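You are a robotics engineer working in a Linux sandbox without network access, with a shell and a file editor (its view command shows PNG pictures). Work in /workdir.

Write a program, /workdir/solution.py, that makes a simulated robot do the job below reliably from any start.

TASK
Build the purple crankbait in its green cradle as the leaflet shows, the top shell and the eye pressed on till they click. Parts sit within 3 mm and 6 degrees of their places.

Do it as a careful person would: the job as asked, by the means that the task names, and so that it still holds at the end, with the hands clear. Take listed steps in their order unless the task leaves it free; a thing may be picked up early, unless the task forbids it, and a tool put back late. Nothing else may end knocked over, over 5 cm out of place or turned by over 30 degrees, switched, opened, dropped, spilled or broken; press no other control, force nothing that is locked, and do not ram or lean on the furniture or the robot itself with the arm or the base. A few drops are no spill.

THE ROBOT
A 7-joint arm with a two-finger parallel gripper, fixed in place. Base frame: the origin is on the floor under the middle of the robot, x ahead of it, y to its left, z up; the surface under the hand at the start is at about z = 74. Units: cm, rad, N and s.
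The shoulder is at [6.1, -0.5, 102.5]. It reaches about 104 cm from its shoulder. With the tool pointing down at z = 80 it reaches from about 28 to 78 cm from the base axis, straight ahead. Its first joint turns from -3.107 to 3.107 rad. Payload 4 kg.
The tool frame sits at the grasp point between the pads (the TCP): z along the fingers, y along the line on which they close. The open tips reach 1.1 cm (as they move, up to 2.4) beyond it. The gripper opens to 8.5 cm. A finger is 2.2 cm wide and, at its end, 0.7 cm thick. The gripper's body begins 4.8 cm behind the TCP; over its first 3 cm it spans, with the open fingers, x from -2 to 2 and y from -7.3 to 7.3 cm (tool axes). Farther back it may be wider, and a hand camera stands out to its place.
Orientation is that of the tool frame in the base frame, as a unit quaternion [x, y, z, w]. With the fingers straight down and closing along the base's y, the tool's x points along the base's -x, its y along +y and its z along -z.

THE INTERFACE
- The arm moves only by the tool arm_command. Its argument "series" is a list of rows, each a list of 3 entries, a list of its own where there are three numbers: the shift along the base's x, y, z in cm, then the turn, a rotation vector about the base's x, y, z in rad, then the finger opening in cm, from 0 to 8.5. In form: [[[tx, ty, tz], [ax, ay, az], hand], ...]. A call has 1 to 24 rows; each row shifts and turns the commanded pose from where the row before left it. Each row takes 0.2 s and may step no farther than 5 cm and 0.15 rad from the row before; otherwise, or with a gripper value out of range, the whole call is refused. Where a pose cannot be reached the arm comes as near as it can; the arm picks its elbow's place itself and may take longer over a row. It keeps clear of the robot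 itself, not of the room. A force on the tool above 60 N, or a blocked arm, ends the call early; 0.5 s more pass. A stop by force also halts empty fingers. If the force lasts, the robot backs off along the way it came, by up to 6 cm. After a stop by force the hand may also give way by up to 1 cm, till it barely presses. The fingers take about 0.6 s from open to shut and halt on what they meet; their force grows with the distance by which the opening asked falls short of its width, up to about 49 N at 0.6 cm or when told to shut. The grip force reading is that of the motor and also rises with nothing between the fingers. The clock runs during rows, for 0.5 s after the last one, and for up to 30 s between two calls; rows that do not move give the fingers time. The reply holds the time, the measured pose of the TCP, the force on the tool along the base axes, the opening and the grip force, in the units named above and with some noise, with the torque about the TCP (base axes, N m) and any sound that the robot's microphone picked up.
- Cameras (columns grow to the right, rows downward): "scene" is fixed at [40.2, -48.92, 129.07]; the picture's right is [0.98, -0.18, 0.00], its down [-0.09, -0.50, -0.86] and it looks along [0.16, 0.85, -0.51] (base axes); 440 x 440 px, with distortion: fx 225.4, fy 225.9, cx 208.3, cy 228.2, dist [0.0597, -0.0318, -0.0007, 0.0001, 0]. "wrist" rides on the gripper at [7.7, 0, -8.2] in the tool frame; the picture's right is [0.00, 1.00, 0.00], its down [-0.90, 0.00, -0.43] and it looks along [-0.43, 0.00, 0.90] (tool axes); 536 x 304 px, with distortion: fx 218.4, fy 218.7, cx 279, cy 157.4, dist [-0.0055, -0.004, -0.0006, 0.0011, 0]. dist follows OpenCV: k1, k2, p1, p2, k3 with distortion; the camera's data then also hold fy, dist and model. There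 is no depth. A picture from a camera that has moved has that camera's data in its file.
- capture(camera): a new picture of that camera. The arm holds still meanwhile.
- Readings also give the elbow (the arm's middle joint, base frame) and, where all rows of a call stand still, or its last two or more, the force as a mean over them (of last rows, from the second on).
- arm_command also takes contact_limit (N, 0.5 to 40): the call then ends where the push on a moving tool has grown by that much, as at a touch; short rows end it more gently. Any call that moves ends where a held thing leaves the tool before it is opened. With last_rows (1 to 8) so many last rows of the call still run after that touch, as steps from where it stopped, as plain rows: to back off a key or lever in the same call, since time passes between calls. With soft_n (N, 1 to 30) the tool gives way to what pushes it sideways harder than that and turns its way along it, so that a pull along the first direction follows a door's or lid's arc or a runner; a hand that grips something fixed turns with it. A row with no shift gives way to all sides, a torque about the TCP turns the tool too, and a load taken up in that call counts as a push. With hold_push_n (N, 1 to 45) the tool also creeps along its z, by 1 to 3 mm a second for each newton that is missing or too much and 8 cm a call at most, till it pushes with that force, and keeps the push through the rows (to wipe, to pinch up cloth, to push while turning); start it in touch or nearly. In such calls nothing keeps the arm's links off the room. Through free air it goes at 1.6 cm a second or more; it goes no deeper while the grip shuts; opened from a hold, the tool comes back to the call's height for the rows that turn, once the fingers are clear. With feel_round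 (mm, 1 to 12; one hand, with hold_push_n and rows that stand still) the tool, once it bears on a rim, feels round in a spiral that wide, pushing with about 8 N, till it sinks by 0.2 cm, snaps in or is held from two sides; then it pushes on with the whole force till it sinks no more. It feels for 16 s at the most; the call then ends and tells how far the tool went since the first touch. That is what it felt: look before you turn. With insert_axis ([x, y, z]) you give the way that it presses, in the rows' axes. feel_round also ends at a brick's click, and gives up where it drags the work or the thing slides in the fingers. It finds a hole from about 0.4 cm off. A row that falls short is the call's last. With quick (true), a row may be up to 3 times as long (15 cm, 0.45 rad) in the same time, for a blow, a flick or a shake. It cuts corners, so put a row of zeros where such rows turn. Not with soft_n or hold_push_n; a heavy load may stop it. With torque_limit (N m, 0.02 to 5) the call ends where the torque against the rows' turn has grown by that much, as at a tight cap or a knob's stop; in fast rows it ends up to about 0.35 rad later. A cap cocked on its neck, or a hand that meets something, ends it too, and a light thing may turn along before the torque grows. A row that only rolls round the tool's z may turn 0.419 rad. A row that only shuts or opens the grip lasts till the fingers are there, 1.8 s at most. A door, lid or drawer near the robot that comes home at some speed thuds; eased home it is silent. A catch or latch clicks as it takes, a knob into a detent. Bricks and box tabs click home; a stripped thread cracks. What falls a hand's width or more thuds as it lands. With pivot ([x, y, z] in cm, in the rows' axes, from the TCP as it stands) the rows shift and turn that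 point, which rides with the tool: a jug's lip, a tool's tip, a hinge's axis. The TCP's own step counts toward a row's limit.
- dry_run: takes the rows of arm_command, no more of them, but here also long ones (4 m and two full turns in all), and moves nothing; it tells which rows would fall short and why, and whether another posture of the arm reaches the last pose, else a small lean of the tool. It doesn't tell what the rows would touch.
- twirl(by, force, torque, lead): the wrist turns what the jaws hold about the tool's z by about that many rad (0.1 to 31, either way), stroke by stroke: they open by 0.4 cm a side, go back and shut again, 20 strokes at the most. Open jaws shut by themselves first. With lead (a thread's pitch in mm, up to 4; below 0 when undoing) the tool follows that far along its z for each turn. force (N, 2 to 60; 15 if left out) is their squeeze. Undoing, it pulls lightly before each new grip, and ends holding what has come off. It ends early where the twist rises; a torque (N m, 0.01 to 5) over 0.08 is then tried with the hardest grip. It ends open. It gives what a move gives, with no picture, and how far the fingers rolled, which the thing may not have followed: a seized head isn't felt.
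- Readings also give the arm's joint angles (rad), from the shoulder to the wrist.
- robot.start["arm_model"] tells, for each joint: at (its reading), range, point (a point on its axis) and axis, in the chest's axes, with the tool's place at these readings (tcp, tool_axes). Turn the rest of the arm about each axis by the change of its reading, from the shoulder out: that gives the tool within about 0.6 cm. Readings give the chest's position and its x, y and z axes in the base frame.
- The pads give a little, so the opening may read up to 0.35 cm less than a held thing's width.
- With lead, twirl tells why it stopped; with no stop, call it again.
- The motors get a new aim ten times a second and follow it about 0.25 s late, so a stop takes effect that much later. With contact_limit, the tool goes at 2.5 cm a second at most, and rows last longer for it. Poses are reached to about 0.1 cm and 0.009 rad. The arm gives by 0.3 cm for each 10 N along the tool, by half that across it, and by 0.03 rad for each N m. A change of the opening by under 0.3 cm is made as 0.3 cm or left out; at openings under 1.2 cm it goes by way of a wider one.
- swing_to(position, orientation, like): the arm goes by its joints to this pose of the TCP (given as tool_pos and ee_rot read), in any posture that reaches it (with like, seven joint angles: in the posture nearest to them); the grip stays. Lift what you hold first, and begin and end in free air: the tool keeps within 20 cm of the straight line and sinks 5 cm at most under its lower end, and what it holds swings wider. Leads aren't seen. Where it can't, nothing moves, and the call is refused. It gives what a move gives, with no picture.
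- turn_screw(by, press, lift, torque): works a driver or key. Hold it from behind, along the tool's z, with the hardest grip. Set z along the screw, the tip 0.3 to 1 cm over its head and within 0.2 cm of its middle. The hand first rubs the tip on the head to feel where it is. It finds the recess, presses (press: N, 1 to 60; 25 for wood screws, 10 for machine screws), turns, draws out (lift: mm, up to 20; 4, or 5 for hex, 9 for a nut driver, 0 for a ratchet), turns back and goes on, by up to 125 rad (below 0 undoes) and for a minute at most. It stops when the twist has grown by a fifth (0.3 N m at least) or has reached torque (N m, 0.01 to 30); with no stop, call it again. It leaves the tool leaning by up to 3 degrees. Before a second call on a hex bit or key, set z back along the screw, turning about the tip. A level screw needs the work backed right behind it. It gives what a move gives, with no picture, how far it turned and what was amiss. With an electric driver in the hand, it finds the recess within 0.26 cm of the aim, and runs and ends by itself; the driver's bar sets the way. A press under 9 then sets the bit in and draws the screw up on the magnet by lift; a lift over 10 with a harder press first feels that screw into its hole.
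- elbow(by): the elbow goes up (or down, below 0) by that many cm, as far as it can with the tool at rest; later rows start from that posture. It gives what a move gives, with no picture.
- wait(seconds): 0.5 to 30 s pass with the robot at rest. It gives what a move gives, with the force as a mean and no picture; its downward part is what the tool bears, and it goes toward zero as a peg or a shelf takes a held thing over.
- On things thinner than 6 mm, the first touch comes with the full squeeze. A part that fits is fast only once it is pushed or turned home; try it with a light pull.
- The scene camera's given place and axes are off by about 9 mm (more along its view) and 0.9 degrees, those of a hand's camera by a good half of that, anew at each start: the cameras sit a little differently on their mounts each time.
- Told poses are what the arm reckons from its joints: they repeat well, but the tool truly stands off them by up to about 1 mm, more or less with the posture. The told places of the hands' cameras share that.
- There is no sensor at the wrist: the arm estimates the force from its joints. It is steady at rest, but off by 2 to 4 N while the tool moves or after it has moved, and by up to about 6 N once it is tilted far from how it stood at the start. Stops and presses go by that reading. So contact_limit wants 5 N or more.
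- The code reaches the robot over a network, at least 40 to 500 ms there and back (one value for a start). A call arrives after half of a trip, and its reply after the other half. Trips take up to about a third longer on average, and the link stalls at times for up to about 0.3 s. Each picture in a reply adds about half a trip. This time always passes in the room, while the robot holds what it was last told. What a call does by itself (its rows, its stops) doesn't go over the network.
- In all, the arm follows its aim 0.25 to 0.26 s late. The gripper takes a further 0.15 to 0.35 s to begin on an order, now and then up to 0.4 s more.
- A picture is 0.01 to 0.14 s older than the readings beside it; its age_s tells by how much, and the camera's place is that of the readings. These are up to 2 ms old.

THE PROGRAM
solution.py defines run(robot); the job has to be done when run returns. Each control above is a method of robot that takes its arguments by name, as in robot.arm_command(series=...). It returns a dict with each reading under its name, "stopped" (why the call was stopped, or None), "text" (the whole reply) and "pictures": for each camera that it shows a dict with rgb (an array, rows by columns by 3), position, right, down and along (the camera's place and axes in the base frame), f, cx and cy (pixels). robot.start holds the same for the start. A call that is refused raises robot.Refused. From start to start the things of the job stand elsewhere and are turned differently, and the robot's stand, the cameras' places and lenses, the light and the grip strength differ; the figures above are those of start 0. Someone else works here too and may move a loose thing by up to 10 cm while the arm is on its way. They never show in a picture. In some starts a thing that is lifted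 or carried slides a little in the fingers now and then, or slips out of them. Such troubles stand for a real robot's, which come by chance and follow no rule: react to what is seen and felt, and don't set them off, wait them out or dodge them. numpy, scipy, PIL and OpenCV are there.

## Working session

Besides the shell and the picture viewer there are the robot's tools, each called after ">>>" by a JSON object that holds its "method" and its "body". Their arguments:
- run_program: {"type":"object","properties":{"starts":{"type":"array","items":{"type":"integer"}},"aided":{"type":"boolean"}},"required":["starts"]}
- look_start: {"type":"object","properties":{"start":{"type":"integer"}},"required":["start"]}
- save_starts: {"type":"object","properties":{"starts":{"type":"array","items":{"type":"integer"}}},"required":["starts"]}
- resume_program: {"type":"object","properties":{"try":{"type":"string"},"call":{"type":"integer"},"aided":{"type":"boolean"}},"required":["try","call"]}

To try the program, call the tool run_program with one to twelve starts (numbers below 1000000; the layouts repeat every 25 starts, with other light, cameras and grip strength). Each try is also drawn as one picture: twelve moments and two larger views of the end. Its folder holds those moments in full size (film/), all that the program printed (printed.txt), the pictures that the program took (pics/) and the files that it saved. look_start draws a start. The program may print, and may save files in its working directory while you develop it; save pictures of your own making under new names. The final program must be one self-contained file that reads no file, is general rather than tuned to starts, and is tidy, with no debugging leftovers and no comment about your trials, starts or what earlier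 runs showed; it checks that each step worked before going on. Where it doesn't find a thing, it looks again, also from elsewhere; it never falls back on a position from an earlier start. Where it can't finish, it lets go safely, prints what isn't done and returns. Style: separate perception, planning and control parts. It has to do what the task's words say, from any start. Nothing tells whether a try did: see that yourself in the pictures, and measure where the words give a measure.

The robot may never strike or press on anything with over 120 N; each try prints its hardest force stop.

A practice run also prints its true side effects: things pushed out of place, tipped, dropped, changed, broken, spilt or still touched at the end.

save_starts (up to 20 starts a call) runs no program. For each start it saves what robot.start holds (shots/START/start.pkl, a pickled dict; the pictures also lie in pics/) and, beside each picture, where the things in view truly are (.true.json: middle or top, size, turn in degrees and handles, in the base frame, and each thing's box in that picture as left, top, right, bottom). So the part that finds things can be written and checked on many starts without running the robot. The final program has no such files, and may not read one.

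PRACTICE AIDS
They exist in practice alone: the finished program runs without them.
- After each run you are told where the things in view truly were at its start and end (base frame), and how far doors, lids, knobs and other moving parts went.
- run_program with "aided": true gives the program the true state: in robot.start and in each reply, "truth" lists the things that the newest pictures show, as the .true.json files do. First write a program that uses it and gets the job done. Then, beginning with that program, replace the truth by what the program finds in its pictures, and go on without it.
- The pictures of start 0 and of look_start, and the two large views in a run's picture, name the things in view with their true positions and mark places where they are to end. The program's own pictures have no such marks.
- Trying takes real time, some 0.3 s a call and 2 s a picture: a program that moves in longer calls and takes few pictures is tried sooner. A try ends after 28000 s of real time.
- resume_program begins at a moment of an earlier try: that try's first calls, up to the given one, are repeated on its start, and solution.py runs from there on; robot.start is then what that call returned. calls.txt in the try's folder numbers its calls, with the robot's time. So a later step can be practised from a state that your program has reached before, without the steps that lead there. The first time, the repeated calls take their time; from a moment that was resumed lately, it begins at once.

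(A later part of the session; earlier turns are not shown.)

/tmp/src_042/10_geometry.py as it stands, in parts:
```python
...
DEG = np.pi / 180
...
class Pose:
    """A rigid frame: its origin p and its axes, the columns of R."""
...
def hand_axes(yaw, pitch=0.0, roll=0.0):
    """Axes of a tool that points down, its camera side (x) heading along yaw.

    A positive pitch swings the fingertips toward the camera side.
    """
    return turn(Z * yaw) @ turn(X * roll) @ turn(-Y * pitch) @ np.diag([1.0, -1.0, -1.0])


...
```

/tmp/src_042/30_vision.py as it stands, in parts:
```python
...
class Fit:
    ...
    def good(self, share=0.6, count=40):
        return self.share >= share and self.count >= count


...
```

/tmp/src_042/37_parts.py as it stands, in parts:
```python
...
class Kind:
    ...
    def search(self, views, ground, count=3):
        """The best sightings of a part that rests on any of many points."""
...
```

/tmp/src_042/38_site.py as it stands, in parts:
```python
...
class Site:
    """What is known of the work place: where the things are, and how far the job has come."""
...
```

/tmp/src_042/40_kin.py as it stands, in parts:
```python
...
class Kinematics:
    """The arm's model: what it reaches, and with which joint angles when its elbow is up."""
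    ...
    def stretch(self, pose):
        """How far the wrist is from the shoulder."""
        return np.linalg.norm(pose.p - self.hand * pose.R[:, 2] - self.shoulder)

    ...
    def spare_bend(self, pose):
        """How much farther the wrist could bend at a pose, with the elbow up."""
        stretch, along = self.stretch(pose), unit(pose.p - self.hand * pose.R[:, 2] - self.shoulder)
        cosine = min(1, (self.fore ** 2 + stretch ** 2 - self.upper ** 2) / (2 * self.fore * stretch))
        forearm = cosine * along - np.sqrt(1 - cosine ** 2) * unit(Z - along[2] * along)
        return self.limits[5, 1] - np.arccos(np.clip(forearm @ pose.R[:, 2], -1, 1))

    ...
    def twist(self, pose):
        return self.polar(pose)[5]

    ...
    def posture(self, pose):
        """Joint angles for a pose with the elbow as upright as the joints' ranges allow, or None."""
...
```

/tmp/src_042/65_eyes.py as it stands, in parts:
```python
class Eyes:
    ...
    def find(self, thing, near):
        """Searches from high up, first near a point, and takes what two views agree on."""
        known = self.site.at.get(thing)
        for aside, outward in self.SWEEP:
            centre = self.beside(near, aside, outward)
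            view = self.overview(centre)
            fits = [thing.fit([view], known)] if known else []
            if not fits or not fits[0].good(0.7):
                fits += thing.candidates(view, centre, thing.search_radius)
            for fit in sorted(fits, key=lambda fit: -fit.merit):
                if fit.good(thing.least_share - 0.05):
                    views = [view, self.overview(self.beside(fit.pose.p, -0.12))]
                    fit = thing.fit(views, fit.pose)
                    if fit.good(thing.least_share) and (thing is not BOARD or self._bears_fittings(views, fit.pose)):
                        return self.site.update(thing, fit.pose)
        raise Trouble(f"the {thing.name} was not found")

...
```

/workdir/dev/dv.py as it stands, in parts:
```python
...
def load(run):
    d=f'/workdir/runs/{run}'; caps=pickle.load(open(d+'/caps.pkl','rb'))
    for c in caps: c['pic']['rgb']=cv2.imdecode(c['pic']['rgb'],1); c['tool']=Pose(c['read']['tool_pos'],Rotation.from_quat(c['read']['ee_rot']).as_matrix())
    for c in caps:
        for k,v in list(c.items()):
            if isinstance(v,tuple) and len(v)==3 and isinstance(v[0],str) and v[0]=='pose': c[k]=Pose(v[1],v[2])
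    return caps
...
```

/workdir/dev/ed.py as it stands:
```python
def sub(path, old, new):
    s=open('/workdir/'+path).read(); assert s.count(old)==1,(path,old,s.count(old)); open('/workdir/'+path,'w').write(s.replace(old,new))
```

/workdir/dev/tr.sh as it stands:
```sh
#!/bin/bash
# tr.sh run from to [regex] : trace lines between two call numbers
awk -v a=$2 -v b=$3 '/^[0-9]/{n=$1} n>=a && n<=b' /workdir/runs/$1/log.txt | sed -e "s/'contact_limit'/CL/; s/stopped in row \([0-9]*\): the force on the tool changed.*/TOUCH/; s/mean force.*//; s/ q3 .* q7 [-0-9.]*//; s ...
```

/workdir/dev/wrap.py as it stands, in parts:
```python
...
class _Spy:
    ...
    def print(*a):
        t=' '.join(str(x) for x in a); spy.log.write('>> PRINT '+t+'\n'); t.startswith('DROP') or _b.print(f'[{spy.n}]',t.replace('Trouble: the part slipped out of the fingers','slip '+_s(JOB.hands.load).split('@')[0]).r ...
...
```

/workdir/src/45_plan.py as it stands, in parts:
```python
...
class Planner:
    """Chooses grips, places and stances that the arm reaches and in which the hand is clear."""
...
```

>>> {"method": "run_program", "body": {"starts": [113,102], "aided": true}}

```text
start 113: the program ran to its end; ended at 2009 s after 1084 calls; force stops 0; side effects: none; picture: runs/043_start113/film.png
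truly, at the start (base frame, cm): lure cradle middle [38.5, 57.3, 75.2], turned 126.0 degrees; open lure shell middle [8.7, 81.9, 76.6], turned 70.0 degrees; rattle ball middle [48.2, 38.8, 76.5], turned 36.0 degrees; rattle ball middle [51.1, 34.8, 76.5], turned 36.0 degrees; rattle ball middle [54.1, 30.7, 76.5], turned 36.0 degrees; lead ballast middle [58.1, 45.9, 76.7], turned 36.0 degrees; brass swivel middle [52.7, 42.0, 76.5], turned 36.0 degrees; brass swivel middle [55.6, 38.0, 76.5], turned 36.0 degrees; diving lip middle [65.8, 37.3, 77.2], turned 36.0 degrees; top lure shell middle [22.5, 83.5, 76.5], turned -71.0 degrees; crankbait eye middle [58.2, 28.7, 76.3], turned -54.0 degrees; fittings board middle [57.6, 38.1, 75.2], turned -54.0 degrees
truly, at the end (base frame, cm): lure cradle middle [38.5, 57.3, 75.2], turned 126.0 degrees; open lure shell middle [38.6, 57.5, 76.7], turned 126.0 degrees; rattle ball middle [39.6, 54.1, 77.2], turned 124.0 degrees; rattle ball middle [38.4, 55.6, 77.2], turned 125.0 degrees; rattle ball middle [37.3, 57.4, 77.2], turned 125.0 degrees; lead ballast middle [41.7, 55.4, 77.2], turned 127.0 degrees; lead ballast middle [38.8, 59.2, 77.2], turned 126.0 degrees; brass swivel middle [43.2, 50.7, 77.2], turned -54.0 degrees; brass swivel middle [41.1, 57.9, 77.2], turned 36.0 degrees; brass swivel middle [33.7, 64.1, 77.2], turned 126.0 degrees; diving lip middle [45.5, 52.8, 77.2], turned -10.0 degrees; top lure shell middle [22.7, 51.3, 74.7], turned 120.0 degrees; fittings board middle [57.6, 38.2, 75.2], turned -54.0 degrees; shell board middle [17.8, 81.9, 75.3], turned -71.0 degrees
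[247] slip swivel; [321] slip swivel; [486] dropped; [603] slip top shell; [628] the top shell is not where it was; [651] the top shell is not where it was; [674] the top shell is not where it was; [697] the top shell is not where it was; [720] the top shell is not where it was; [749] the top shell is not where it was; [772] the top shell is not where it was; [801] the top shell is not where it was; [824] the top shell is not where it was; [847] the top shell is not where it was; [870] the top shell is not where it was; [893] the top shell is not where it was; [916] the top shell is not where it was; [939] the top shell is not where it was; [962] the top shell is not where it was; [985] the top shell is not where it was; [1008] the top shell is not where it was; [1031] the top shell is not where it was; [1060] the top shell is not where it was; [1083] the top shell is not where it was; [1084] Not done: one eye is not in its seat; the top shell is not pressed on; the eye is not pressed in.;

start 102: the program ran to its end; ended at 1326 s after 773 calls; force stops 0; side effects: none; picture: runs/043_start102/film.png
truly, at the start (base frame, cm): lure cradle middle [47.4, -50.1, 75.2], turned -154.0 degrees; open lure shell middle [61.0, -21.3, 76.7], turned -166.0 degrees; rattle ball middle [24.9, -56.2, 76.5], turned -51.0 degrees; rattle ball middle [21.0, -59.4, 76.5], turned -51.0 degrees; rattle ball middle [17.1, -62.5, 76.5], turned -51.0 degrees; lead ballast middle [32.5, -65.8, 76.7], turned -51.0 degrees; lead ballast middle [28.6, -68.9, 76.7], turned -51.0 degrees; brass swivel middle [28.4, -60.6, 76.5], turned -51.0 degrees; brass swivel middle [24.5, -63.7, 76.5], turned -51.0 degrees; brass swivel middle [20.6, -66.8, 76.5], turned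 -51.0 degrees; diving lip middle [24.3, -73.9, 77.2], turned -51.0 degrees; top lure shell middle [65.7, -30.8, 76.5], turned -144.0 degrees; crankbait eye middle [15.4, -66.7, 76.3], turned -141.0 degrees; fittings board middle [24.7, -65.6, 75.2], turned -141.0 degrees
truly, at the end (base frame, cm): lure cradle middle [47.4, -50.1, 75.2], turned -154.0 degrees; open lure shell middle [47.6, -50.0, 76.7], turned -154.0 degrees; brass swivel middle [55.0, -46.5, 77.2], turned 26.0 degrees; brass swivel middle [47.6, -47.4, 77.2], turned 116.0 degrees; diving lip middle [53.4, -43.9, 77.2], turned 71.0 degrees; top lure shell middle [47.6, -50.0, 77.9], turned -154.0 degrees; crankbait eye middle [53.2, -47.4, 78.6], turned -63.0 degrees; crankbait leaflet middle [64.1, -65.0, 87.3], turned -133.0 degrees; shell board middle [62.7, -26.7, 75.3], turned -144.0 degrees; fittings board middle [24.7, -65.6, 75.2], turned -141.0 degrees
[334] dropped; [459] dropped; [584] dropped; [773] The crankbait is built.;
```

```bash
cd /workdir && dev/tr.sh 043_start113 590 655 "^[a-zA-Z_]|TOUCH|fit top|track|held|find\(top|^62[5-8]|^60[0-3]" 200; python dev/z1.py 043_start113,628,22.7,51.3,74.5,11,1 043_start113,651,22.7,51.3,74.5,11,1 043_start113,599,22.7,51.3,74.5,11,1; cat src/30_vision.py | sed -n '/^class Fit/,$p'; sed -n '/def fit/,/^CRADLE/p' src/35_search.py | head -60; grep -n "^TOP_SHELL" -A4 src/35_search.py
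```

```text
refine diving lip S(0.51 [46.36 52.69 77.28] y-10 p1 r-2) d[ 0.06 -0.05 0.04 -0.03 -0.02 -0.02]
shows_seated(diving lip, [46.31 52.75 77.24] y-9 p0 r0) = True 
sits_in(diving lip, [-8.39 -3.39 0. ] y-135 p0 r0) = True 
fittings_sit_well() = True [1.1s]
lay_top_shell()
fit top shell Fit(0.95 226 [22.76 51.39 74.06] y120 p-0 r-0) d[ 0.02 -0.07 0.06 -0. 0. -0. ]
track(top shell, .) = True 
600 {d: [-0.99, 1.75, -1.73], g: 5.84} p[24.22, 49.01, 78.31] F[-1.5, -0.5, -0.8] gap 5.88/0.1 
601 {CL: 6.0, d: [-0.01, -0.01, -2.2], g: 5.84} p[24.2, 48.98, 76.07] F[-0.5, -1.1, 0.7] gap 5.88/0.1 
602 {d: [0.0, 0.0, 0.0], g: 4.12} p[24.2, 48.99, 76.14] F[-0.6, -0.6, 2.1] gap 5.17/43.6 
603 {d: [0.0, 0.0, 1.5], g: 4.12} p[24.2, 48.98, 77.57] F[-0.4, -0.3, 0.3] gap 4.07/0.5 stopped in row 3: the held thing left the tool; the commanded pose is now the measured one
PRINT Trouble: the part slipped out of the fingers
survey()
find(top shell, [24.22 48.99 75.6 ])
fit top shell Fit(0.71 259 [23.26 50.47 74.26] y125 p31 r-6) d[ 1.76 0.09 -1.34 -0.07 -0.55 0.06]
fit top shell Fit(0.70 514 [23.24 50.46 74.14] y124 p31 r-5) d[-0.06 0.03 -0.1 -0. 0.01 -0.02]
find(open shell, [38.65 57.56 77.24])
fit open shell Fit(0.97 289 [38.65 57.57 77.28] y126 p-0 r2) d[ 0.01 -0.01 0.04 0.04 0.01 -0.01]
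fit open shell Fit(0.98 578 [38.61 57.55 77.45] y126 p-1 r4) d[ 0. 0.05 0.16 0.03 0.01 -0. ]
find(fittings board, [57.59 38.19 74.03])
fit fittings board Fit(0.99 209 [57.66 38.2 74.04] y-54 p0 r-0) d[0.04 0.06 0. 0. 0. 0. ]
fit fittings board Fit(0.99 402 [57.65 38.2 74.06] y-54 p0 r-0) d[-0.01 -0.01 0.02 -0. -0. -0. ]
_bears_fittings(., [57.65 38.2 74.06] y-54 p0 r-0) = True 
find_shell_board([17.76 81.98 73.98])
candidates(., [17.76 81.98 73.98], 25) = Fit(0.76 144 [17.85 81.99 73.97] y-71 p0 r0) Fit(0.31 144 [27.36 85.23 73.97] y109 p-0 r0) Fit(0.29 144 [ 8.27 78.74 73.95] y-71 p0 r0) 
candidates(., [17.76 81.98 73.98], 25) = Fit(0.76 144 [17.69 82.03 73.86] y-71 p0 r0) Fit(0.28 130 [28.22 85.63 73.85] y109 p-0 r-0) Fit(0.29 134 [ 7.38 78.56 73.79] y-71 p0 r-0) 
fittings_sit_well()
625 capture #129
fit open shell Fit(0.97 289 [38.65 57.54 77.25] y126 p-0 r-0) d[-0.03 -0.03 0.01 -0. 0. 0.01]
track(open shell, ., .) = True 
refine ballast S(0.78 [41.81 55.39 77.24] y126 p1 r-0) d[-0.09 0.02 0. -0. -0.01 0.01]
refine ballast S(0.82 [38.8 59.28 77.23] y126 p0 r0) d[ 0.02 0.02 -0.01 0. -0.01 0.01]
refine rattle ball S(0.45 [39.66 54. 77.25] y125 p0 r-0) d[-0.06 0.16 0.01 -0. -0. -0.01]
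refine rattle ball S(0.56 [38.49 55.5 77.25] y127 p0 r0) d[-0.16 0.13 0.01 0. -0. 0.02]
refine rattle ball S(0.65 [37.4 57.22 77.25] y126 p-0 r-0) d[-0.13 0.11 0.01 -0. 0.01 0. ]
refine swivel S(0.55 [42.79 51.36 77.25] y-56 p-0 r0) d[ 0.12 -0.06 0.01 0. 0.01 -0.03]
refine swivel S(0.51 [40.43 57.37 77.24] y33 p-0 r0) d[-0.02 -0.09 0.01 0. 0.01 -0.04]
refine swivel S(0.66 [34.4 63.38 77.24] y126 p0 r-0) d[ 0.01 0.03 -0. -0. -0. 0. ]
refine diving lip S(0.56 [46.4 52.57 77.26] y-10 p-1 r0) d[ 0.11 -0.14 0.02 0. 0.01 -0.01]
fittings_sit_well() = True 
lay_top_shell()
626 swing t1210.4 {} p[26.11, 45.89, 87.01] F[0.5, -1.1, 0.6] gap 8.48/0.0 
627 {d: [0.05, -0.03, -8.56], g: 5.84} p[26.17, 45.79, 78.38] F[-1.4, 0.1, 0.5] gap 5.88/0.0 
628 capture #130
fit top shell Fit(0.52 245 [23.43 50.17 74.27] y121 p22 r-4) d[-0.23 -0.02 0.28 0. 0.16 -0.04]
track(top shell, .) = False 
PRINT Trouble: the top shell is not where it was
survey()
find(top shell, [23.24 50.46 74.14])
fit top shell Fit(0.74 256 [23.28 50.46 74.31] y125 p30 r-6) d[ 0.07 -0.04 0.15 -0.01 0.02 0.01]
fit top shell Fit(0.68 517 [23.31 50.44 74.03] y124 p29 r-6) d[-0.17 0. -0.22 -0.02 0.01 -0.02]
find(open shell, [38.65 57.54 77.24])
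fit open shell Fit(0.97 289 [38.63 57.52 77.25] y126 p-1 r2) d[-0.01 0.03 0.01 0.04 0.02 -0.01]
fit open shell Fit(0.98 578 [38.61 57.52 77.39] y126 p-1 r4) d[0.01 0.02 0.14 0.03 0. 0. ]
find(fittings board, [57.65 38.2 74.06])
fit fittings board Fit(1.00 209 [57.62 38.11 74.01] y-54 p0 r-0) d[ 0.05 -0.07 -0.05 0. -0. -0. ]
fit fittings board Fit(0.99 402 [57.63 38.15 74.04] y-54 p0 r-0) d[-0.02 0.02 0.03 -0. 0. 0. ]
_bears_fittings(., [57.63 38.15 74.04] y-54 p0 r-0) = True 
find_shell_board([17.79 81.98 74.01])
candidates(., [17.79 81.98 74.01], 25) = Fit(0.76 144 [17.85 81.93 73.94] y-71 p0 r0) Fit(0.28 144 [28.32 85.5 73.95] y109 p-0 r-0) Fit(0.30 144 [ 8.02 78.6 73.93] y-71 p0 r0) 
candidates(., [17.79 81.98 74.01], 25) = Fit(0.76 144 [17.72 82.01 73.88] y-71 p0 r0) Fit(0.28 130 [28.27 85.6 73.83] y109 p-0 r-0) Fit(0.30 132 [ 7.88 78.71 73.82] y-71 p0 r-0) 
fittings_sit_well()
fit open shell Fit(0.97 289 [38.67 57.5 77.22] y126 p-0 r-0) d[-0.05 -0.04 -0.02 -0. 0. 0. ]
track(open shell, ., .) = True 
refine ballast S(0.75 [41.8 55.36 77.24] y127 p1 r-0) d[-0.07 0.02 0. -0. -0.02 0.02]
refine ballast S(0.80 [38.8 59.25 77.24] y127 p0 r-0) d[ 0.03 0.02 0. -0. -0.01 0.02]
refine rattle ball S(0.42 [39.72 53.93 77.26] y123 p-0 r0) d[-0.11 0.13 0.02 0. 0. -0.05]
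refine rattle ball S(0.52 [38.49 55.46 77.25] y124 p0 r-0) d[-0.15 0.14 0.01 -0. -0. -0.03]
refine rattle ball S(0.66 [37.39 57.2 77.25] y125 p-0 r-0) d[-0.1 0.11 0.01 -0. 0. -0.01]
refine swivel S(0.56 [42.79 51.33 77.24] y-55 p-0 r0) d[ 0.11 -0.07 0. 0. 0. -0.02]
refine swivel S(0.48 [40.44 57.39 77.23] y40 p0 r0) d[ 0.01 -0.04 -0.01 0.01 -0. 0.07]
refine swivel S(0.66 [34.42 63.35 77.24] y126 p0 r-0) d[ 0. 0.02 0. -0. -0. 0.01]
refine diving lip S(0.55 [46.44 52.52 77.25] y-10 p-1 r-0) d[ 0.14 -0.15 0.01 -0. 0.01 -0.01]
fittings_sit_well() = True 
lay_top_shell()
fit top shell Fit(0.53 247 [23.4 50.17 74.31] y121 p21 r-4) d[-0.1 0.03 0.38 0.03 0.14 -0.03]
track(top shell, .) = False 
PRINT Trouble: the top shell is not where it was
survey()
find(top shell, [23.31 50.44 74.03])
fit top shell Fit(0.75 257 [23.24 50.47 74.4 ] y125 p30 r-5) d[ 0.24 0.01 0.29 0.03 -0.01 0.02]
[('top lure she', [22.7, 51.3, 74.7], 120.0, 0, [74.0, 75.4])]
[('top lure she', [22.7, 51.3, 74.7], 120.0, 0, [74.0, 75.4])]
[('top lure she', [22.6, 51.3, 74.7], 120.0, 0, [74.0, 75.4])]
class Fit:
    """A measured pose, the number of edge points in view and the share of them that agree."""

    def __init__(self, pose, matches):
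        self.pose = pose
        agree = np.concatenate([(abs(m.misses(pose)) < 1.0) & (m.weights > 0) for m in matches])
        self.count = len(agree)
        self.share = float(agree.mean()) if len(agree) else 0.0
        self.merit = self.share * min(self.count, 120)

    def good(self, share=0.6, count=40):
        return self.share >= share and self.count >= count


def narrowing(reach):
    reaches = [reach]
    while reaches[-1] > 2:
        reaches.append(max(2, round(reaches[-1] * 0.65)))
    return reaches + [2]


def fit_pose(views, edges, guess, spread, reach=6):
    """Moves a shape from a guess, within a spread for each of its six freedoms, onto its edges."""
    x = np.zeros(6)
    for r in narrowing(reach):
        matches = [EdgeMatches(view, edges, guess.nudged(x), r) for view in views]
        weights = np.concatenate([m.weights for m in matches])
        if np.count_nonzero(weights) < 4:
            break

        def misses(step):
            pose = guess.nudged(step)
            return np.concatenate([m.misses(pose) for m in matches])

        x = robust_solve(misses, weights, x, spread, 0.6 * r)
    return Fit(guess.nudged(x), matches)


def calibrate_mount(views, mount, cradle):
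    """How the hand camera truly sits, from views of the cradle and of the fingers in them."""
    edges = CRADLE_EDGES + HOLLOW_EDGES
    x = np.zeros(12)
    spread = [0.6] * 3 + [0.015] * 3 + [2, 2, 0.3, 0.004, 0.004, 0.1]
    for reach in (14, 10, 7, 5, 3, 2, 2):
        matches = [EdgeMatches(view, edges, cradle.nudged(x[6:]), reach) for view in views]
        fingers = [EdgeMatches(view, finger_edges(view.gap), view.tool, reach, masked=False) for view in views]

        def misses(values):
            on_tool, pose = mount.nudged(values[:6]), cradle.nudged(values[6:])
            return np.concatenate([m.misses(pose, m.view.tool * on_tool) for m in matches]
                                  + [m.misses(m.view.tool, m.view.tool * on_tool) for m in fingers])

        x = robust_solve(misses, np.concatenate([m.weights for m in matches + fingers]), x, spread, 0.6 * reach)
        for view in views:
            view.camera = view.tool * mount.nudged(x[:6])
    return mount.nudged(x[:6]), Fit(cradle.nudged(x[6:]), matches)


    def fit(self, views, guess, reach=0.5, spread=None):
        """Fits the edges, which may lie up to a reach in cm off the guess."""
        pixels = reach * views[-1].focal[0] / views[-1].camera.distance(guess)
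        return fit_pose(views, self.edges, guess, spread or self.spread, int(np.clip(pixels, 3, 14)))


# How far a thing may be from a guess, along and about its own axes.
SETTLED = [1, 1, 0.04, 0.002, 0.002, 0.1]
STANDING = [2, 2, 0.15, 0.003, 0.003, 0.15]
LYING = [2, 2, 1.0, 0.15, 0.15, 0.15]
JUST_GRIPPED = [0.5, 0.3, 0.4, 0.1, 0.1, 0.15]
IN_FINGERS = [0.5, 0.2, 0.3, 0.03, 0.1, 0.1]

CRADLE = Thing("cradle",
141:TOP_SHELL = Thing("top shell",
142-                  [("purple", shell_outline(), None, 1.0), ("purple", shell_outline(1.2, 1.6), shell_outline(), -1.0)],
143-                  2.4, 1.6, TOP_SHELL_EDGES, [SHELL_DOME], LYING)
144-
145-
```

View /tmp/v/a.png

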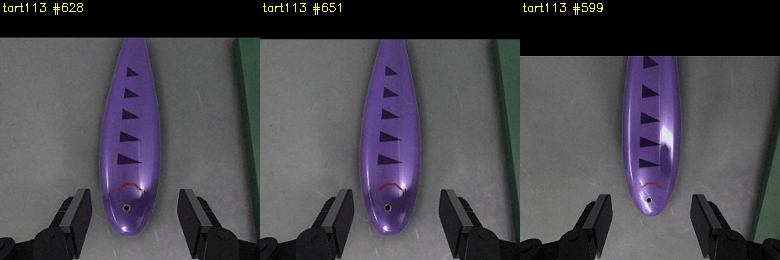

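```bash
cd /workdir && python - <<'E'
exec(open('/workdir/dev/ed.py').read())
sub('src/65_eyes.py',"not fits[0].good(0.7)","not fits[0].good(0.92)")
E
python - <<'E'
import re,glob,collections
d=collections.defaultdict(list)
for f in glob.glob('/workdir/runs/0[34]*/log.txt'):
    L=open(f).read().split('\n')
    for l in L:
        m=re.match(r'>> +fit (top shell|open shell|fittings board|cradle) Fit\(([\d.]+) (\d+)',l)
        if m and int(m[3])>380: d[m[1]].append(float(m[2]))
import numpy as np
for k,v in d.items(): print(k,len(v),np.histogram(v,[0,.4,.5,.6,.7,.8,.9,1.01])[0])
E
dev/mk.sh dev/o_drop.py; rm -rf /tmp/src_044; cp -r src /tmp/src_044
```

```text
cradle 51 [ 0  0  0  0  0  0 51]
top shell 267 [  0   0   1  19   1  18 228]
open shell 202 [  0   0   0   0   0   2 200]
fittings board 222 [  0   0   0   0   0   0 222]
```

>>> {"method": "run_program", "body": {"starts": [113,100,104,106,110,114,116,119], "aided": true}}

```text
start 113: the program ran to its end; ended at 1692 s after 792 calls; force stops 0; side effects: none; picture: runs/044_start113/film.png
truly, at the start (base frame, cm): lure cradle middle [38.5, 57.3, 75.2], turned 126.0 degrees; open lure shell middle [8.7, 81.9, 76.6], turned 70.0 degrees; rattle ball middle [48.2, 38.8, 76.5], turned 36.0 degrees; rattle ball middle [51.1, 34.8, 76.5], turned 36.0 degrees; rattle ball middle [54.1, 30.7, 76.5], turned 36.0 degrees; lead ballast middle [58.1, 45.9, 76.7], turned 36.0 degrees; brass swivel middle [52.7, 42.0, 76.5], turned 36.0 degrees; brass swivel middle [55.6, 38.0, 76.5], turned 36.0 degrees; diving lip middle [65.8, 37.3, 77.2], turned 36.0 degrees; top lure shell middle [22.5, 83.5, 76.5], turned -71.0 degrees; crankbait eye middle [58.2, 28.7, 76.3], turned -54.0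 degrees; fittings board middle [57.6, 38.1, 75.2], turned -54.0 degrees
truly, at the end (base frame, cm): lure cradle middle [38.6, 57.3, 75.2], turned 126.0 degrees; open lure shell middle [38.6, 57.5, 76.7], turned 126.0 degrees; brass swivel middle [43.3, 50.8, 77.2], turned -54.0 degrees; brass swivel middle [41.1, 58.0, 77.2], turned 36.0 degrees; brass swivel middle [33.7, 64.1, 77.2], turned 127.0 degrees; diving lip middle [45.6, 52.9, 77.2], turned -10.0 degrees; top lure shell middle [38.6, 57.5, 77.9], turned 126.0 degrees; crankbait eye middle [42.1, 52.4, 78.6], turned -70.0 degrees; fittings board middle [57.9, 38.3, 75.2], turned -54.0 degrees; crankbait leaflet middle [58.3, 78.1, 87.3], turned -45.0 degrees; shell board middle [17.8, 81.9, 75.3], turned -71.0 degrees
[214] slip swivel; [332] slip diving lip; [431] slip top shell; [509] slip eye; [558] slip eye; [625] the arm fell short of a pose; [708] the arm fell short of a pose; [790] The crankbait is built.;

start 100: the program ran to its end; ended at 1718 s after 1058 calls; force stops 0; side effects: none; picture: runs/044_start100/film.png
truly, at the start (base frame, cm): lure cradle middle [65.6, 19.2, 75.2], turned -175.0 degrees; open lure shell middle [66.6, 52.0, 76.7], turned 83.0 degrees; rattle ball middle [60.6, -2.6, 76.5], turned -4.0 degrees; rattle ball middle [60.3, -7.6, 76.5], turned -4.0 degrees; rattle ball middle [59.9, -12.6, 76.5], turned -4.0 degrees; lead ballast middle [72.8, -3.4, 76.7], turned -4.0 degrees; lead ballast middle [72.4, -8.4, 76.7], turned -4.0 degrees; brass swivel middle [66.1, -2.9, 76.5], turned -4.0 degrees; brass swivel middle [65.8, -7.9, 76.5], turned -4.0 degrees; brass swivel middle [65.5, -12.9, 76.5], turned -4.0 degrees; diving lip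 middle [73.2, -14.9, 77.2], turned -4.0 degrees; top lure shell middle [74.8, 57.0, 75.9], turned 97.0 degrees; crankbait eye middle [61.9, -16.7, 76.3], turned -94.0 degrees; fittings board middle [67.4, -9.0, 75.2], turned -94.0 degrees
truly, at the end (base frame, cm): lure cradle middle [65.6, 19.2, 75.2], turned -175.0 degrees; open lure shell middle [65.8, 19.3, 76.7], turned -176.0 degrees; brass swivel middle [74.0, 19.8, 77.2], turned 4.0 degrees; brass swivel middle [66.8, 21.7, 77.2], turned 94.0 degrees; diving lip middle [73.4, 22.8, 77.2], turned 50.0 degrees; top lure shell middle [65.8, 19.3, 77.9], turned -176.0 degrees; crankbait eye middle [72.0, 19.5, 78.6], turned -14.0 degrees; crankbait leaflet middle [91.3, 10.8, 87.3], turned -88.0 degrees; shell board middle [73.6, 46.8, 75.3], turned -87.0 degrees; fittings board middle [67.4, -9.0, 75.2], turned -94.0 degrees
[46] slip open shell; [110] slip ballast; [180] slip ballast; [291] slip rattle ball; [370] slip rattle ball; [499] slip swivel; [739] slip top shell; [853] slip eye; [899] slip eye; [985] slip eye; [1058] The crankbait is built.;

start 104: the program ran to its end; ended at 1982 s after 988 calls; force stops 0; side effects: none; picture: runs/044_start104/film.png
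truly, at the start (base frame, cm): lure cradle middle [65.8, 25.9, 75.2], turned 11.0 degrees; open lure shell middle [55.2, 67.5, 76.3], turned 126.0 degrees; rattle ball middle [60.1, 6.7, 76.5], turned -14.0 degrees; rattle ball middle [58.9, 1.8, 76.5], turned -14.0 degrees; rattle ball middle [57.6, -3.0, 76.5], turned -14.0 degrees; lead ballast middle [71.9, 3.7, 76.7], turned -14.0 degrees; lead ballast middle [70.7, -1.2, 76.7], turned -14.0 degrees; brass swivel middle [65.5, 5.3, 76.5], turned -14.0 degrees; brass swivel middle [64.2, 0.5, 76.5], turned -14.0 degrees; brass swivel middle [63.0, -4.4, 76.5], turned -14.0 degrees; diving lip middle [70.3, -7.8, 77.2], turned -14.0 degrees; top lure shell middle [66.7, 54.8, 76.5], turned -112.0 degrees; crankbait eye middle [58.8, -7.4, 76.3], turned -104.0 degrees; towel tray middle [43.5, -45.7, 75.1], turned -90.0 degrees
truly, at the end (base frame, cm): lure cradle middle [65.8, 25.9, 75.2], turned 11.0 degrees; open lure shell middle [65.9, 26.0, 76.7], turned 11.0 degrees; brass swivel middle [57.8, 24.7, 77.2], turned -169.0 degrees; brass swivel middle [65.3, 23.6, 77.2], turned -79.0 degrees; diving lip middle [58.8, 21.7, 77.2], turned -123.0 degrees; top lure shell middle [65.9, 26.0, 77.9], turned 11.0 degrees; crankbait eye middle [59.8, 25.1, 78.6], turned 68.0 degrees; fittings board middle [65.6, -0.9, 75.2], turned -104.0 degrees; crankbait leaflet middle [91.7, 32.9, 87.3], turned -90.0 degrees; shell board middle [62.1, 56.6, 75.3], turned -112.0 degrees
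[46] slip open shell; [79] slip open shell; [113] slip open shell; [181] slip ballast; [421] slip swivel; [456] the fingers shut to 0.44 cm on a part 0.90 cm wide; [495] slip swivel; [574] slip diving lip; [644] slip top shell; [714] slip eye; [764] the fingers shut to 0.84 cm on a part 1.30 cm wide; [904] the arm fell short of a pose; [987] The crankbait is built.;

start 106: the program ran to its end; ended at 2407 s after 1223 calls; force stops 0; side effects: none; picture: runs/044_start106/film.png
truly, at the start (base frame, cm): lure cradle middle [35.8, 58.8, 75.2], turned -122.0 degrees; open lure shell middle [6.9, 75.6, 76.2], turned -52.0 degrees; rattle ball middle [48.8, 38.8, 76.5], turned 32.0 degrees; rattle ball middle [51.5, 34.5, 76.5], turned 32.0 degrees; rattle ball middle [54.2, 30.3, 76.5], turned 32.0 degrees; lead ballast middle [59.1, 45.3, 76.7], turned 32.0 degrees; lead ballast middle [61.8, 41.1, 76.7], turned 32.0 degrees; brass swivel middle [53.5, 41.7, 76.5], turned 32.0 degrees; brass swivel middle [56.1, 37.5, 76.5], turned 32.0 degrees; brass swivel middle [58.8, 33.3, 76.5], turned 32.0 degrees; diving lip middle [66.3, 36.2, 77.2], turned 32.0 degrees; top lure shell middle [20.9, 78.4, 76.5], turned -34.0 degrees; crankbait eye middle [58.2, 28.1, 76.3], turned -58.0 degrees; fittings board middle [58.1, 37.5, 75.2], turned -58.0 degrees
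truly, at the end (base frame, cm): lure cradle middle [35.8, 58.8, 75.2], turned -122.0 degrees; open lure shell middle [35.8, 59.0, 76.7], turned -122.0 degrees; brass swivel middle [34.4, 61.2, 77.2], turned 152.0 degrees; brass swivel middle [31.6, 52.0, 77.2], turned -122.0 degrees; diving lip middle [37.5, 67.2, 77.2], turned 103.0 degrees; top lure shell middle [35.8, 59.0, 77.9], turned -122.0 degrees; crankbait eye middle [39.2, 64.2, 78.6], turned -138.0 degrees; crankbait leaflet middle [48.3, 84.3, 87.3], turned -45.0 degrees; shell board middle [18.1, 74.3, 75.3], turned -34.0 degrees; fittings board middle [58.1, 37.5, 75.2], turned -58.0 degrees
[94] slip ballast; [232] slip rattle ball; [324] slip swivel; [361] the fingers shut to 0.60 cm on a part 3.13 cm wide; [475] slip swivel; [513] the fingers shut to 0.81 cm on a part 3.02 cm wide; [550] the fingers shut to 2.43 cm on a part 3.11 cm wide; [655] slip diving lip; [771] slip top shell; [936] slip top shell; [1009] slip eye; [1078] the arm fell short of a pose; [1222] The crankbait is built.;

start 110: the program ran to its end; ended at 1063 s after 682 calls; force stops 0; side effects: none; picture: runs/044_start110/film.png
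truly, at the start (base frame, cm): lure cradle middle [58.7, 9.2, 75.2], turned 28.0 degrees; open lure shell middle [51.6, 44.7, 76.4], turned -25.0 degrees; rattle ball middle [53.7, -15.6, 76.5], turned -4.0 degrees; rattle ball middle [53.3, -20.6, 76.5], turned -4.0 degrees; lead ballast middle [66.2, -11.5, 76.7], turned -4.0 degrees; lead ballast middle [65.8, -16.5, 76.7], turned -4.0 degrees; brass swivel middle [59.2, -16.0, 76.5], turned -4.0 degrees; brass swivel middle [58.8, -21.0, 76.5], turned -4.0 degrees; diving lip middle [66.6, -23.0, 77.2], turned -4.0 degrees; top lure shell middle [62.0, 31.5, 76.3], turned -155.0 degrees; crankbait eye middle [55.2, -24.7, 76.3], turned -94.0 degrees; fittings board middle [60.8, -17.1, 75.2], turned -94.0 degrees
truly, at the end (base frame, cm): lure cradle middle [58.7, 9.2, 75.2], turned 28.0 degrees; open lure shell middle [58.8, 9.1, 76.7], turned 28.0 degrees; brass swivel middle [51.5, 5.4, 77.2], turned -152.0 degrees; brass swivel middle [58.9, 6.5, 77.2], turned -65.0 degrees; diving lip middle [53.2, 2.9, 77.2], turned -106.0 degrees; top lure shell middle [58.8, 9.1, 77.9], turned 28.0 degrees; crankbait eye middle [53.2, 6.4, 78.6], turned 135.0 degrees; fittings board middle [60.8, -17.1, 75.2], turned -94.0 degrees; crankbait leaflet middle [85.2, 5.9, 87.3], turned -91.0 degrees; shell board middle [60.9, 37.3, 75.3], turned -89.0 degrees
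[149] slip rattle ball; [221] slip swivel; [386] slip diving lip; [467] slip top shell; [544] slip eye; [577] slip eye; [682] The crankbait is built.;

start 114: the program ran to its end; ended at 1771 s after 1106 calls; force stops 0; side effects: none; picture: runs/044_start114/film.png
truly, at the start (base frame, cm): lure cradle middle [62.2, -0.4, 75.2], turned -77.0 degrees; open lure shell middle [51.5, 37.8, 76.1], turned -111.0 degrees; rattle ball middle [48.7, -23.6, 76.5], turned 0.0 degrees; rattle ball middle [48.6, -28.6, 76.5], turned 0.0 degrees; rattle ball middle [48.6, -33.6, 76.5], turned 0.0 degrees; lead ballast middle [60.9, -23.7, 76.7], turned 0.0 degrees; lead ballast middle [60.8, -28.7, 76.7], turned 0.0 degrees; brass swivel middle [54.2, -23.7, 76.5], turned 0.0 degrees; brass swivel middle [54.2, -28.7, 76.5], turned 0.0 degrees; brass swivel middle [54.1, -33.7, 76.5], turned 0.0 degrees; diving lip middle [62.0, -35.2, 77.2], turned 0.0 degrees; top lure shell middle [65.4, 28.3, 76.5], turned -94.0 degrees; crankbait eye middle [50.8, -37.6, 76.3], turned -90.0 degrees; fittings board middle [55.8, -29.7, 75.2], turned -90.0 degrees; crankbait leaflet middle [83.6, 0.4, 87.3], turned -90.0 degrees
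truly, at the end (base frame, cm): lure cradle middle [62.2, -0.4, 75.2], turned -77.0 degrees; open lure shell middle [62.4, -0.4, 76.7], turned -77.0 degrees; brass swivel middle [60.7, 7.6, 77.2], turned 103.0 degrees; brass swivel middle [59.9, 0.2, 77.2], turned -168.0 degrees; diving lip middle [57.8, 6.7, 77.2], turned 148.0 degrees; top lure shell middle [62.4, -0.4, 77.9], turned -77.0 degrees; crankbait eye middle [61.2, 5.7, 78.6], turned -60.0 degrees; crankbait leaflet middle [83.6, 0.4, 87.3], turned -90.0 degrees; shell board middle [60.4, 28.6, 75.3], turned -94.0 degrees; fittings board middle [55.8, -29.7, 75.2], turned -90.0 degrees
[44] slip open shell; [78] slip open shell; [112] slip open shell; [210] slip ballast; [304] slip rattle ball; [391] slip rattle ball; [427] slip rattle ball; [524] slip swivel; [638] slip swivel; [745] slip diving lip; [821] slip top shell; [980] slip eye; [1106] The crankbait is built.;

start 116: the program ran to its end; ended at 2098 s after 1011 calls; force stops 0; side effects: none; picture: runs/044_start116/film.png
truly, at the start (base frame, cm): lure cradle middle [55.0, -0.2, 75.2], turned -179.0 degrees; open lure shell middle [62.8, 21.3, 76.5], turned 28.0 degrees; rattle ball middle [54.3, -36.1, 76.5], turned 17.0 degrees; lead ballast middle [63.1, -22.9, 76.7], turned 17.0 degrees; lead ballast middle [64.5, -27.7, 76.7], turned 17.0 degrees; brass swivel middle [56.7, -24.9, 76.5], turned 17.0 degrees; brass swivel middle [58.1, -29.7, 76.5], turned 17.0 degrees; brass swivel middle [59.6, -34.4, 76.5], turned 17.0 degrees; diving lip middle [67.6, -33.6, 77.2], turned 17.0 degrees; top lure shell middle [70.1, 33.8, 76.3], turned -165.0 degrees; crankbait eye middle [57.6, -39.2, 76.3], turned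 -73.0 degrees; shell board middle [70.6, 27.6, 75.3], turned -85.0 degrees; crankbait leaflet middle [86.5, -6.0, 87.3], turned -90.0 degrees
truly, at the end (base frame, cm): lure cradle middle [55.0, -0.2, 75.2], turned -179.0 degrees; open lure shell middle [55.1, -0.1, 76.7], turned -180.0 degrees; brass swivel middle [63.3, -0.3, 77.2], turned -1.0 degrees; brass swivel middle [56.2, 2.2, 77.2], turned 90.0 degrees; brass swivel middle [47.0, -0.2, 77.2], turned -180.0 degrees; diving lip middle [63.1, 2.8, 77.2], turned 45.0 degrees; top lure shell middle [55.1, -0.1, 77.9], turned -180.0 degrees; crankbait eye middle [61.3, -0.3, 78.6], turned -133.0 degrees; crankbait leaflet middle [87.0, -6.0, 87.3], turned -89.0 degrees; shell board middle [70.6, 27.6, 75.3], turned -85.0 degrees; fittings board middle [60.0, -29.8, 75.2], turned -72.0 degrees
[44] slip open shell; [112] slip ballast; [204] slip ballast; [297] slip rattle ball; [404] slip swivel; [527] slip diving lip; [626] slip top shell; [697] slip eye; [732] the fingers do not get down beside the eye; [768] the fingers shut to 0.64 cm on a part 1.30 cm wide; [800] the fingers do not get down beside the eye; [831] the fingers shut to 0.76 cm on a part 1.30 cm wide; [878] the fingers do not get down beside the eye; [1011] The crankbait is built.;

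start 119: the program ran to its end; ended at 1718 s after 1025 calls; force stops 0; side effects: none; picture: runs/044_start119/film.png
truly, at the start (base frame, cm): lure cradle middle [49.2, -43.5, 75.2], turned -135.0 degrees; open lure shell middle [67.1, -16.1, 76.6], turned 108.0 degrees; rattle ball middle [21.0, -62.3, 76.5], turned -37.0 degrees; lead ballast middle [36.7, -61.7, 76.7], turned -37.0 degrees; lead ballast middle [33.7, -65.7, 76.7], turned -37.0 degrees; brass swivel middle [31.4, -57.7, 76.5], turned -37.0 degrees; brass swivel middle [28.4, -61.6, 76.5], turned -37.0 degrees; brass swivel middle [25.4, -65.6, 76.5], turned -37.0 degrees; diving lip middle [30.8, -71.6, 77.2], turned -37.0 degrees; top lure shell middle [72.7, -29.0, 76.5], turned -129.0 degrees; crankbait eye middle [20.3, -66.8, 76.3], turned -127.0 degrees; shell board middle [68.8, -25.8, 75.3], turned -129.0 degrees
truly, at the end (base frame, cm): lure cradle middle [49.2, -43.5, 75.2], turned -135.0 degrees; open lure shell middle [49.2, -43.7, 76.7], turned -136.0 degrees; brass swivel middle [55.2, -38.2, 77.2], turned 42.0 degrees; brass swivel middle [48.3, -41.4, 77.2], turned 134.0 degrees; diving lip middle [52.8, -36.0, 77.2], turned 89.0 degrees; top lure shell middle [49.2, -43.7, 77.9], turned -136.0 degrees; crankbait eye middle [53.7, -39.5, 78.6], turned -150.0 degrees; crankbait leaflet middle [68.9, -60.5, 87.3], turned -134.0 degrees; shell board middle [68.8, -25.8, 75.3], turned -129.0 degrees; fittings board middle [29.1, -63.5, 75.2], turned -127.0 degrees
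[75] slip ballast; [116] slip ballast; [189] slip ballast; [267] slip rattle ball; [397] slip swivel; [537] slip diving lip; [736] slip top shell; [926] slip eye; [1025] The crankbait is built.;
```

```bash
cd /workdir && for a in "113 621 625" "113 704 708" "104 900 904" "106 1074 1078"; do set -- $a; echo "== $1"; dev/tr.sh 044_start$1 $(($2-20)) $3 "turn_part|bare_spot" 230 | tail -2;  awk -v a=$2 -v b=$3 '/^[0-9]/{n=$1} n>=a && n<=b' runs/044_start$1/log.txt | grep "^[0-9]" | cut -c1-210; done; grep -h "^[0-9]" runs/044_start116/log.txt | python -c "
import sys,re
for l in sys.stdin:
    m=re.search(r' p\[(.*?)\] F\[(.*?)\]',l)
    if m:
        p=eval(m[1]);F=eval(m[2])
        if p[0]>70 and max(map(abs,F))>4.5 or 'blocked' in l: print(l[:200].rstrip())
"
```

```text
== 113
bare_spot(., [25.49 23.06 77.61] y120 p66 r-180, [2.05 0. 2.52] y0 p-41 r180) = [31.26 33.55 74. ] y113 p0 r0 
turn_part(eye@[32.37 32.19 74.5 ] y179 p-0 r180, Grip(c70.1 d0 [ 1.81 -0.02 -1.67] y179 p-66 r0 w1.30 s2.60 hold [ 1.81 0. -1.67] y-180 p-66 r0))
621 arm_c t1247.3 {'d': [-3.93, -2.63, -12.07], 'g': 8.5} p[30.6, 32.17, 86.9] F[-2.4, 0.6, 2.5] gap 8.53/0.1 q3 0.347 q7 -3.042 
622 arm_c t1249.0 {'d': [-0.01, 0.0, -5.81], 'g': 2.6} p[30.55, 32.11, 86.37] F[-2.6, 0.7, 2.4] gap 2.56/0.0 q3 0.344 q7 -3.063 out of reach, approached as far as the arm can: row 1 (row 1: the arm would meet t
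623 arm_c t1250.5 {'d': [0.0, 0.0, 0.0], 'g': 2.6} p[30.55, 32.12, 86.37] F[-2.6, 0.8, 2.5] gap 2.56/0.1 q3 0.344 q7 -3.063 mean force: [-2.55, 0.79, 2.44]
624 arm_c t1251.9 {'d': [0.0, 0.0, 0.0], 'g': 2.6} p[30.55, 32.12, 86.37] F[-2.5, 0.8, 2.4] gap 2.56/0.1 q3 0.344 q7 -3.063 mean force: [-2.55, 0.78, 2.44]
625 arm_c t1253.3 {'d': [-0.0, 0.0, 3.0], 'g': 2.6} p[30.59, 32.14, 89.31] F[-0.2, -0.2, 0.4] gap 2.56/0.1 q3 0.347 q7 -2.964 
== 113
bare_spot(., [23.5 44.16 77.57] y30 p66 r180, [2. 0. 2.52] y0 p-42 r-180) = [15.16 45.07 74. ] y97 p0 r0 
turn_part(eye@[15.12 43.16 74.5 ] y-180 p-0 r180, Grip(c70.1 d0 [ 1.57 -0.9 -1.67] y150 p-66 r0 w1.30 s2.60 hold [ 1.81 -0. -1.67] y180 p-66 r0))
704 arm_c t1480.0 {'d': [-6.46, -0.5, -12.02], 'g': 8.5} p[13.46, 42.25, 86.96] F[-1.7, -0.3, 2.8] gap 8.53/0.1 q3 -0.948 q7 -3.056 
705 arm_c t1481.8 {'d': [0.02, 0.0, -5.82], 'g': 2.6} p[13.51, 42.38, 85.85] F[-0.7, -1.9, 1.1] gap 2.65/0.1 q3 -0.99 q7 -3.065 out of reach, approached as far as the arm can: row 1 (row 1: joint 6, 7 at its en
706 arm_c t1483.3 {'d': [0.0, 0.0, 0.0], 'g': 2.6} p[13.51, 42.38, 85.85] F[-0.8, -1.9, 1.0] gap 2.65/0.1 q3 -0.99 q7 -3.065 mean force: [-0.71, -1.84, 1.04]
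707 arm_c t1484.7 {'d': [0.0, 0.0, 0.0], 'g': 2.6} p[13.51, 42.38, 85.85] F[-0.6, -1.8, 1.0] gap 2.65/0.0 q3 -0.99 q7 -3.065 mean force: [-0.72, -1.85, 1.05]
708 arm_c t1486.2 {'d': [0.0, 0.0, 3.0], 'g': 2.6} p[13.57, 42.32, 88.81] F[-0.7, 0.4, -0.3] gap 2.65/0.1 q3 -0.96 q7 -3.018 
== 104
bare_spot(., [37.58 35.18 77.61] y90 p66 r180, [2.06 0. 2.52] y0 p-41 r180) = [40.42 24.08 74. ] y95 p0 r0 
turn_part(eye@[40.65 22.89 74.5 ] y-177 p-0 r180, Grip(c70.1 d0 [ 1.72 0.56 -1.67] y-162 p-66 r-0 w1.30 s2.60 hold [ 1.81 0. -1.67] y-180 p-66 r0))
900 arm_c t1758.9 {'d': [-4.68, -1.44, -12.07], 'g': 8.5} p[38.89, 23.41, 87.02] F[1.2, 2.0, -0.9] gap 8.48/0.0 q3 0.677 q7 -3.042 
901 arm_c t1760.5 {'d': [0.0, -0.01, -5.84], 'g': 2.6} p[38.9, 23.4, 85.86] F[1.2, 2.1, -2.0] gap 2.6/0.0 q3 0.724 q7 -3.065 out of reach, approached as far as the arm can: row 1 (row 1: the arm would meet the 
902 arm_c t1761.9 {'d': [0.0, 0.0, 0.0], 'g': 2.6} p[38.9, 23.41, 85.86] F[1.2, 2.1, -2.1] gap 2.6/0.0 q3 0.724 q7 -3.065 mean force: [1.18, 2.07, -2.07]
903 arm_c t1763.3 {'d': [0.0, 0.0, 0.0], 'g': 2.6} p[38.9, 23.4, 85.86] F[1.2, 2.1, -2.0] gap 2.6/0.0 q3 0.724 q7 -3.065 mean force: [1.19, 2.09, -2.06]
904 arm_c t1764.7 {'d': [0.0, 0.0, 3.0], 'g': 2.6} p[38.82, 23.35, 88.84] F[1.3, 1.1, -2.4] gap 2.6/0.0 q3 0.742 q7 -2.953 
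== 106
bare_spot(., [44.48 44.76 78.02] y45 p-0 r-180, [-0.31 0. 2.55] y0 p10 r-180) = [31.97 32.99 74. ] y22 p0 r0 
turn_part(eye@[32.12 33.05 74.5 ] y179 p-0 r180, Grip(c70.1 d0 [ 1.81 -0.02 -1.67] y179 p-66 r0 w1.30 s2.60 hold [ 1.81 0. -1.67] y-180 p-66 r0))
1074 arm_c t2026.6 {'d': [-3.55, -2.28, -12.01], 'g': 8.5} p[30.3, 33.09, 87.01] F[1.0, 0.8, -3.2] gap 8.52/0.0 q3 0.319 q7 -3.019 
1075 arm_c t2028.2 {'d': [0.0, -0.01, -5.83], 'g': 2.6} p[30.32, 33.06, 85.47] F[1.2, 0.8, -2.6] gap 2.55/0.0 q3 0.314 q7 -3.068 out of reach, approached as far as the arm can: row 1 (row 1: the arm would meet 
1076 arm_c t2029.6 {'d': [0.0, 0.0, 0.0], 'g': 2.6} p[30.32, 33.06, 85.48] F[1.3, 0.8, -2.7] gap 2.55/0.1 q3 0.314 q7 -3.068 mean force: [1.27, 0.76, -2.55]
1077 arm_c t2031.1 {'d': [0.0, 0.0, 0.0], 'g': 2.6} p[30.32, 33.06, 85.48] F[1.3, 0.7, -2.6] gap 2.55/0.0 q3 0.314 q7 -3.068 mean force: [1.24, 0.78, -2.56]
1078 arm_c t2032.7 {'d': [0.0, 0.0, 3.0], 'g': 2.6} p[30.26, 33.01, 88.47] F[-0.3, 1.0, -3.3] gap 2.55/0.1 q3 0.316 q7 -2.974 
```

```bash
cd /workdir && sed -n 45,94p src/40_kin.py; cat > /tmp/r2.py <<'E'
exec(open('/workdir/dev/dv.py').read())
st=pickle.load(open(sorted(glob.glob('/workdir/shots/*/start.pkl'))[0],'rb'))
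k=Kinematics(st); P=Planner(k,Site()); print(k.limits)
for p,y in [((30.6,32.2),0),((13.5,42.3),30),((38.9,23.4),-15),((23.5,44.16),30),((37.58,35.18),90),((25.49,23.06),120)]:
    for z in (76.2,81,87):
        t=Pose((*p,z),hand_axes(y*DEG,66*DEG)); print(p,z,'%.2f %.2f %.1f'%(k.twist(t),k.spare_bend(t),k.stretch(t)),k.posture(t))
E
python /tmp/r2.py
```

```text
            if self.spare_reach(pose) > 0.5:
                break
            pose = pose.shifted(0.2 * inward)
        return pose

    def polar(self, pose):
        """Azimuth, radius, height, lean (two numbers) and twist, the last three from the arm's plane."""
        azimuth = self.azimuth(pose.p)
        axes = turn(-Z * azimuth) @ pose.R
        lean = unit(np.cross(-Z, axes[:, 2])) * np.arccos(np.clip(-axes[2, 2], -1, 1))
        return np.r_[azimuth, self.radius(pose.p), pose.p[2], lean[:2], heading(turn(-lean) @ axes[:, 0])]

    def from_polar(self, values):
        return Pose(self.place(*values[:3]), turn(Z * values[0]) @ turn([*values[3:5], 0]) @ hand_axes(values[5]))

    def twist(self, pose):
        return self.polar(pose)[5]

    def forward(self, angles):
        pose = self.tool
        for k in reversed(range(len(angles))):
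            R = turn(self.axes[k] * (angles[k] - self.at[k]))
            pose = Pose(self.points[k] - R @ self.points[k], R) * pose
        return pose

    def posture(self, pose):
        """Joint angles for a pose with the elbow as upright as the joints' ranges allow, or None."""
        wrist = pose.p - self.hand * pose.R[:, 2]
        angles = np.array([self.azimuth(wrist), 0.7, 0, 1.2, 0, 1.1, self.twist(pose)])
        for swivel in np.arange(0, 1.3, 0.2) * -np.sign(angles[6]):
            angles[2] = swivel
            angles = self._solve(angles, pose, [0, 1, 3, 4, 5, 6])
            if angles is None:
                return None
            if np.all((angles > self.limits[:, 0] + 0.15) & (angles < self.limits[:, 1] - 0.15)):
                return angles
        return None

    def _solve(self, angles, pose, free):
        for _ in range(30):
            error = pose.step_to(self.forward(angles))
            if abs(error).max() < 1e-3:
                return angles
            slopes = np.array([(pose.step_to(self.forward(angles + 1e-5 * np.eye(7)[k])) - error) / 1e-5
                               for k in free]).T
            step = -np.linalg.lstsq(slopes, error, rcond=None)[0]
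            angles[free] += step * min(1, 0.3 / abs(step).max())
        return None


[[-3.054  3.054]
 [-2.199  2.199]
 [-3.054  3.054]
 [ 0.035  2.531]
 [-3.054  3.054]
 [-2.042  2.042]
 [-3.054  3.054]]
(30.6, 32.2) 76.2 -0.92 0.90 35.2 [ 2.419  1.526  1.     2.207  0.071  0.144 -2.032]
(30.6, 32.2) 81 -0.92 0.90 33.6 [ 2.385  1.345  1.     2.257  0.707  0.202 -2.537]
(30.6, 32.2) 87 -0.92 0.88 32.5 [ 2.246  0.993  0.8    2.288  1.213  0.533 -2.879]
(13.5, 42.3) 76.2 -0.87 0.89 35.6 [ 2.844  1.521  1.     2.192  0.533  0.089 -2.447]
(13.5, 42.3) 81 -0.87 0.89 34.1 [ 2.812  1.342  1.     2.242  1.075  0.175 -2.855]
(13.5, 42.3) 87 -0.87 0.89 33.0 [ 2.79   1.11   1.     2.276  1.187  0.32  -2.801]
(38.9, 23.4) 76.2 -0.88 0.90 34.1 [ 2.136  1.54   1.     2.242  0.116  0.083 -2.076]
(38.9, 23.4) 81 -0.88 0.90 32.5 [ 2.098  1.354  1.     2.294  0.97   0.16  -2.796]
(38.9, 23.4) 87 -0.88 0.89 31.4 [ 2.071  1.11   1.     2.329  1.15   0.32  -2.808]
(23.5, 44.16) 76.2 -0.67 0.81 33.7 None
(23.5, 44.16) 81 -0.67 0.84 32.1 None
(23.5, 44.16) 87 -0.67 0.89 31.0 None
(37.58, 35.18) 76.2 0.73 0.84 35.1 None
(37.58, 35.18) 81 0.73 0.87 33.5 None
(37.58, 35.18) 87 0.73 0.90 32.5 None
(25.49, 23.06) 76.2 1.23 0.97 36.3 [-0.502  1.301 -0.6    2.13  -0.514  0.623  2.716]
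(25.49, 23.06) 81 1.23 0.92 34.8 [-0.486  1.15  -0.6    2.18  -0.607  0.705  2.726]
(25.49, 23.06) 87 1.23 0.84 33.8 [-0.337  0.887 -0.4    2.218 -0.815  0.959  2.853]
```

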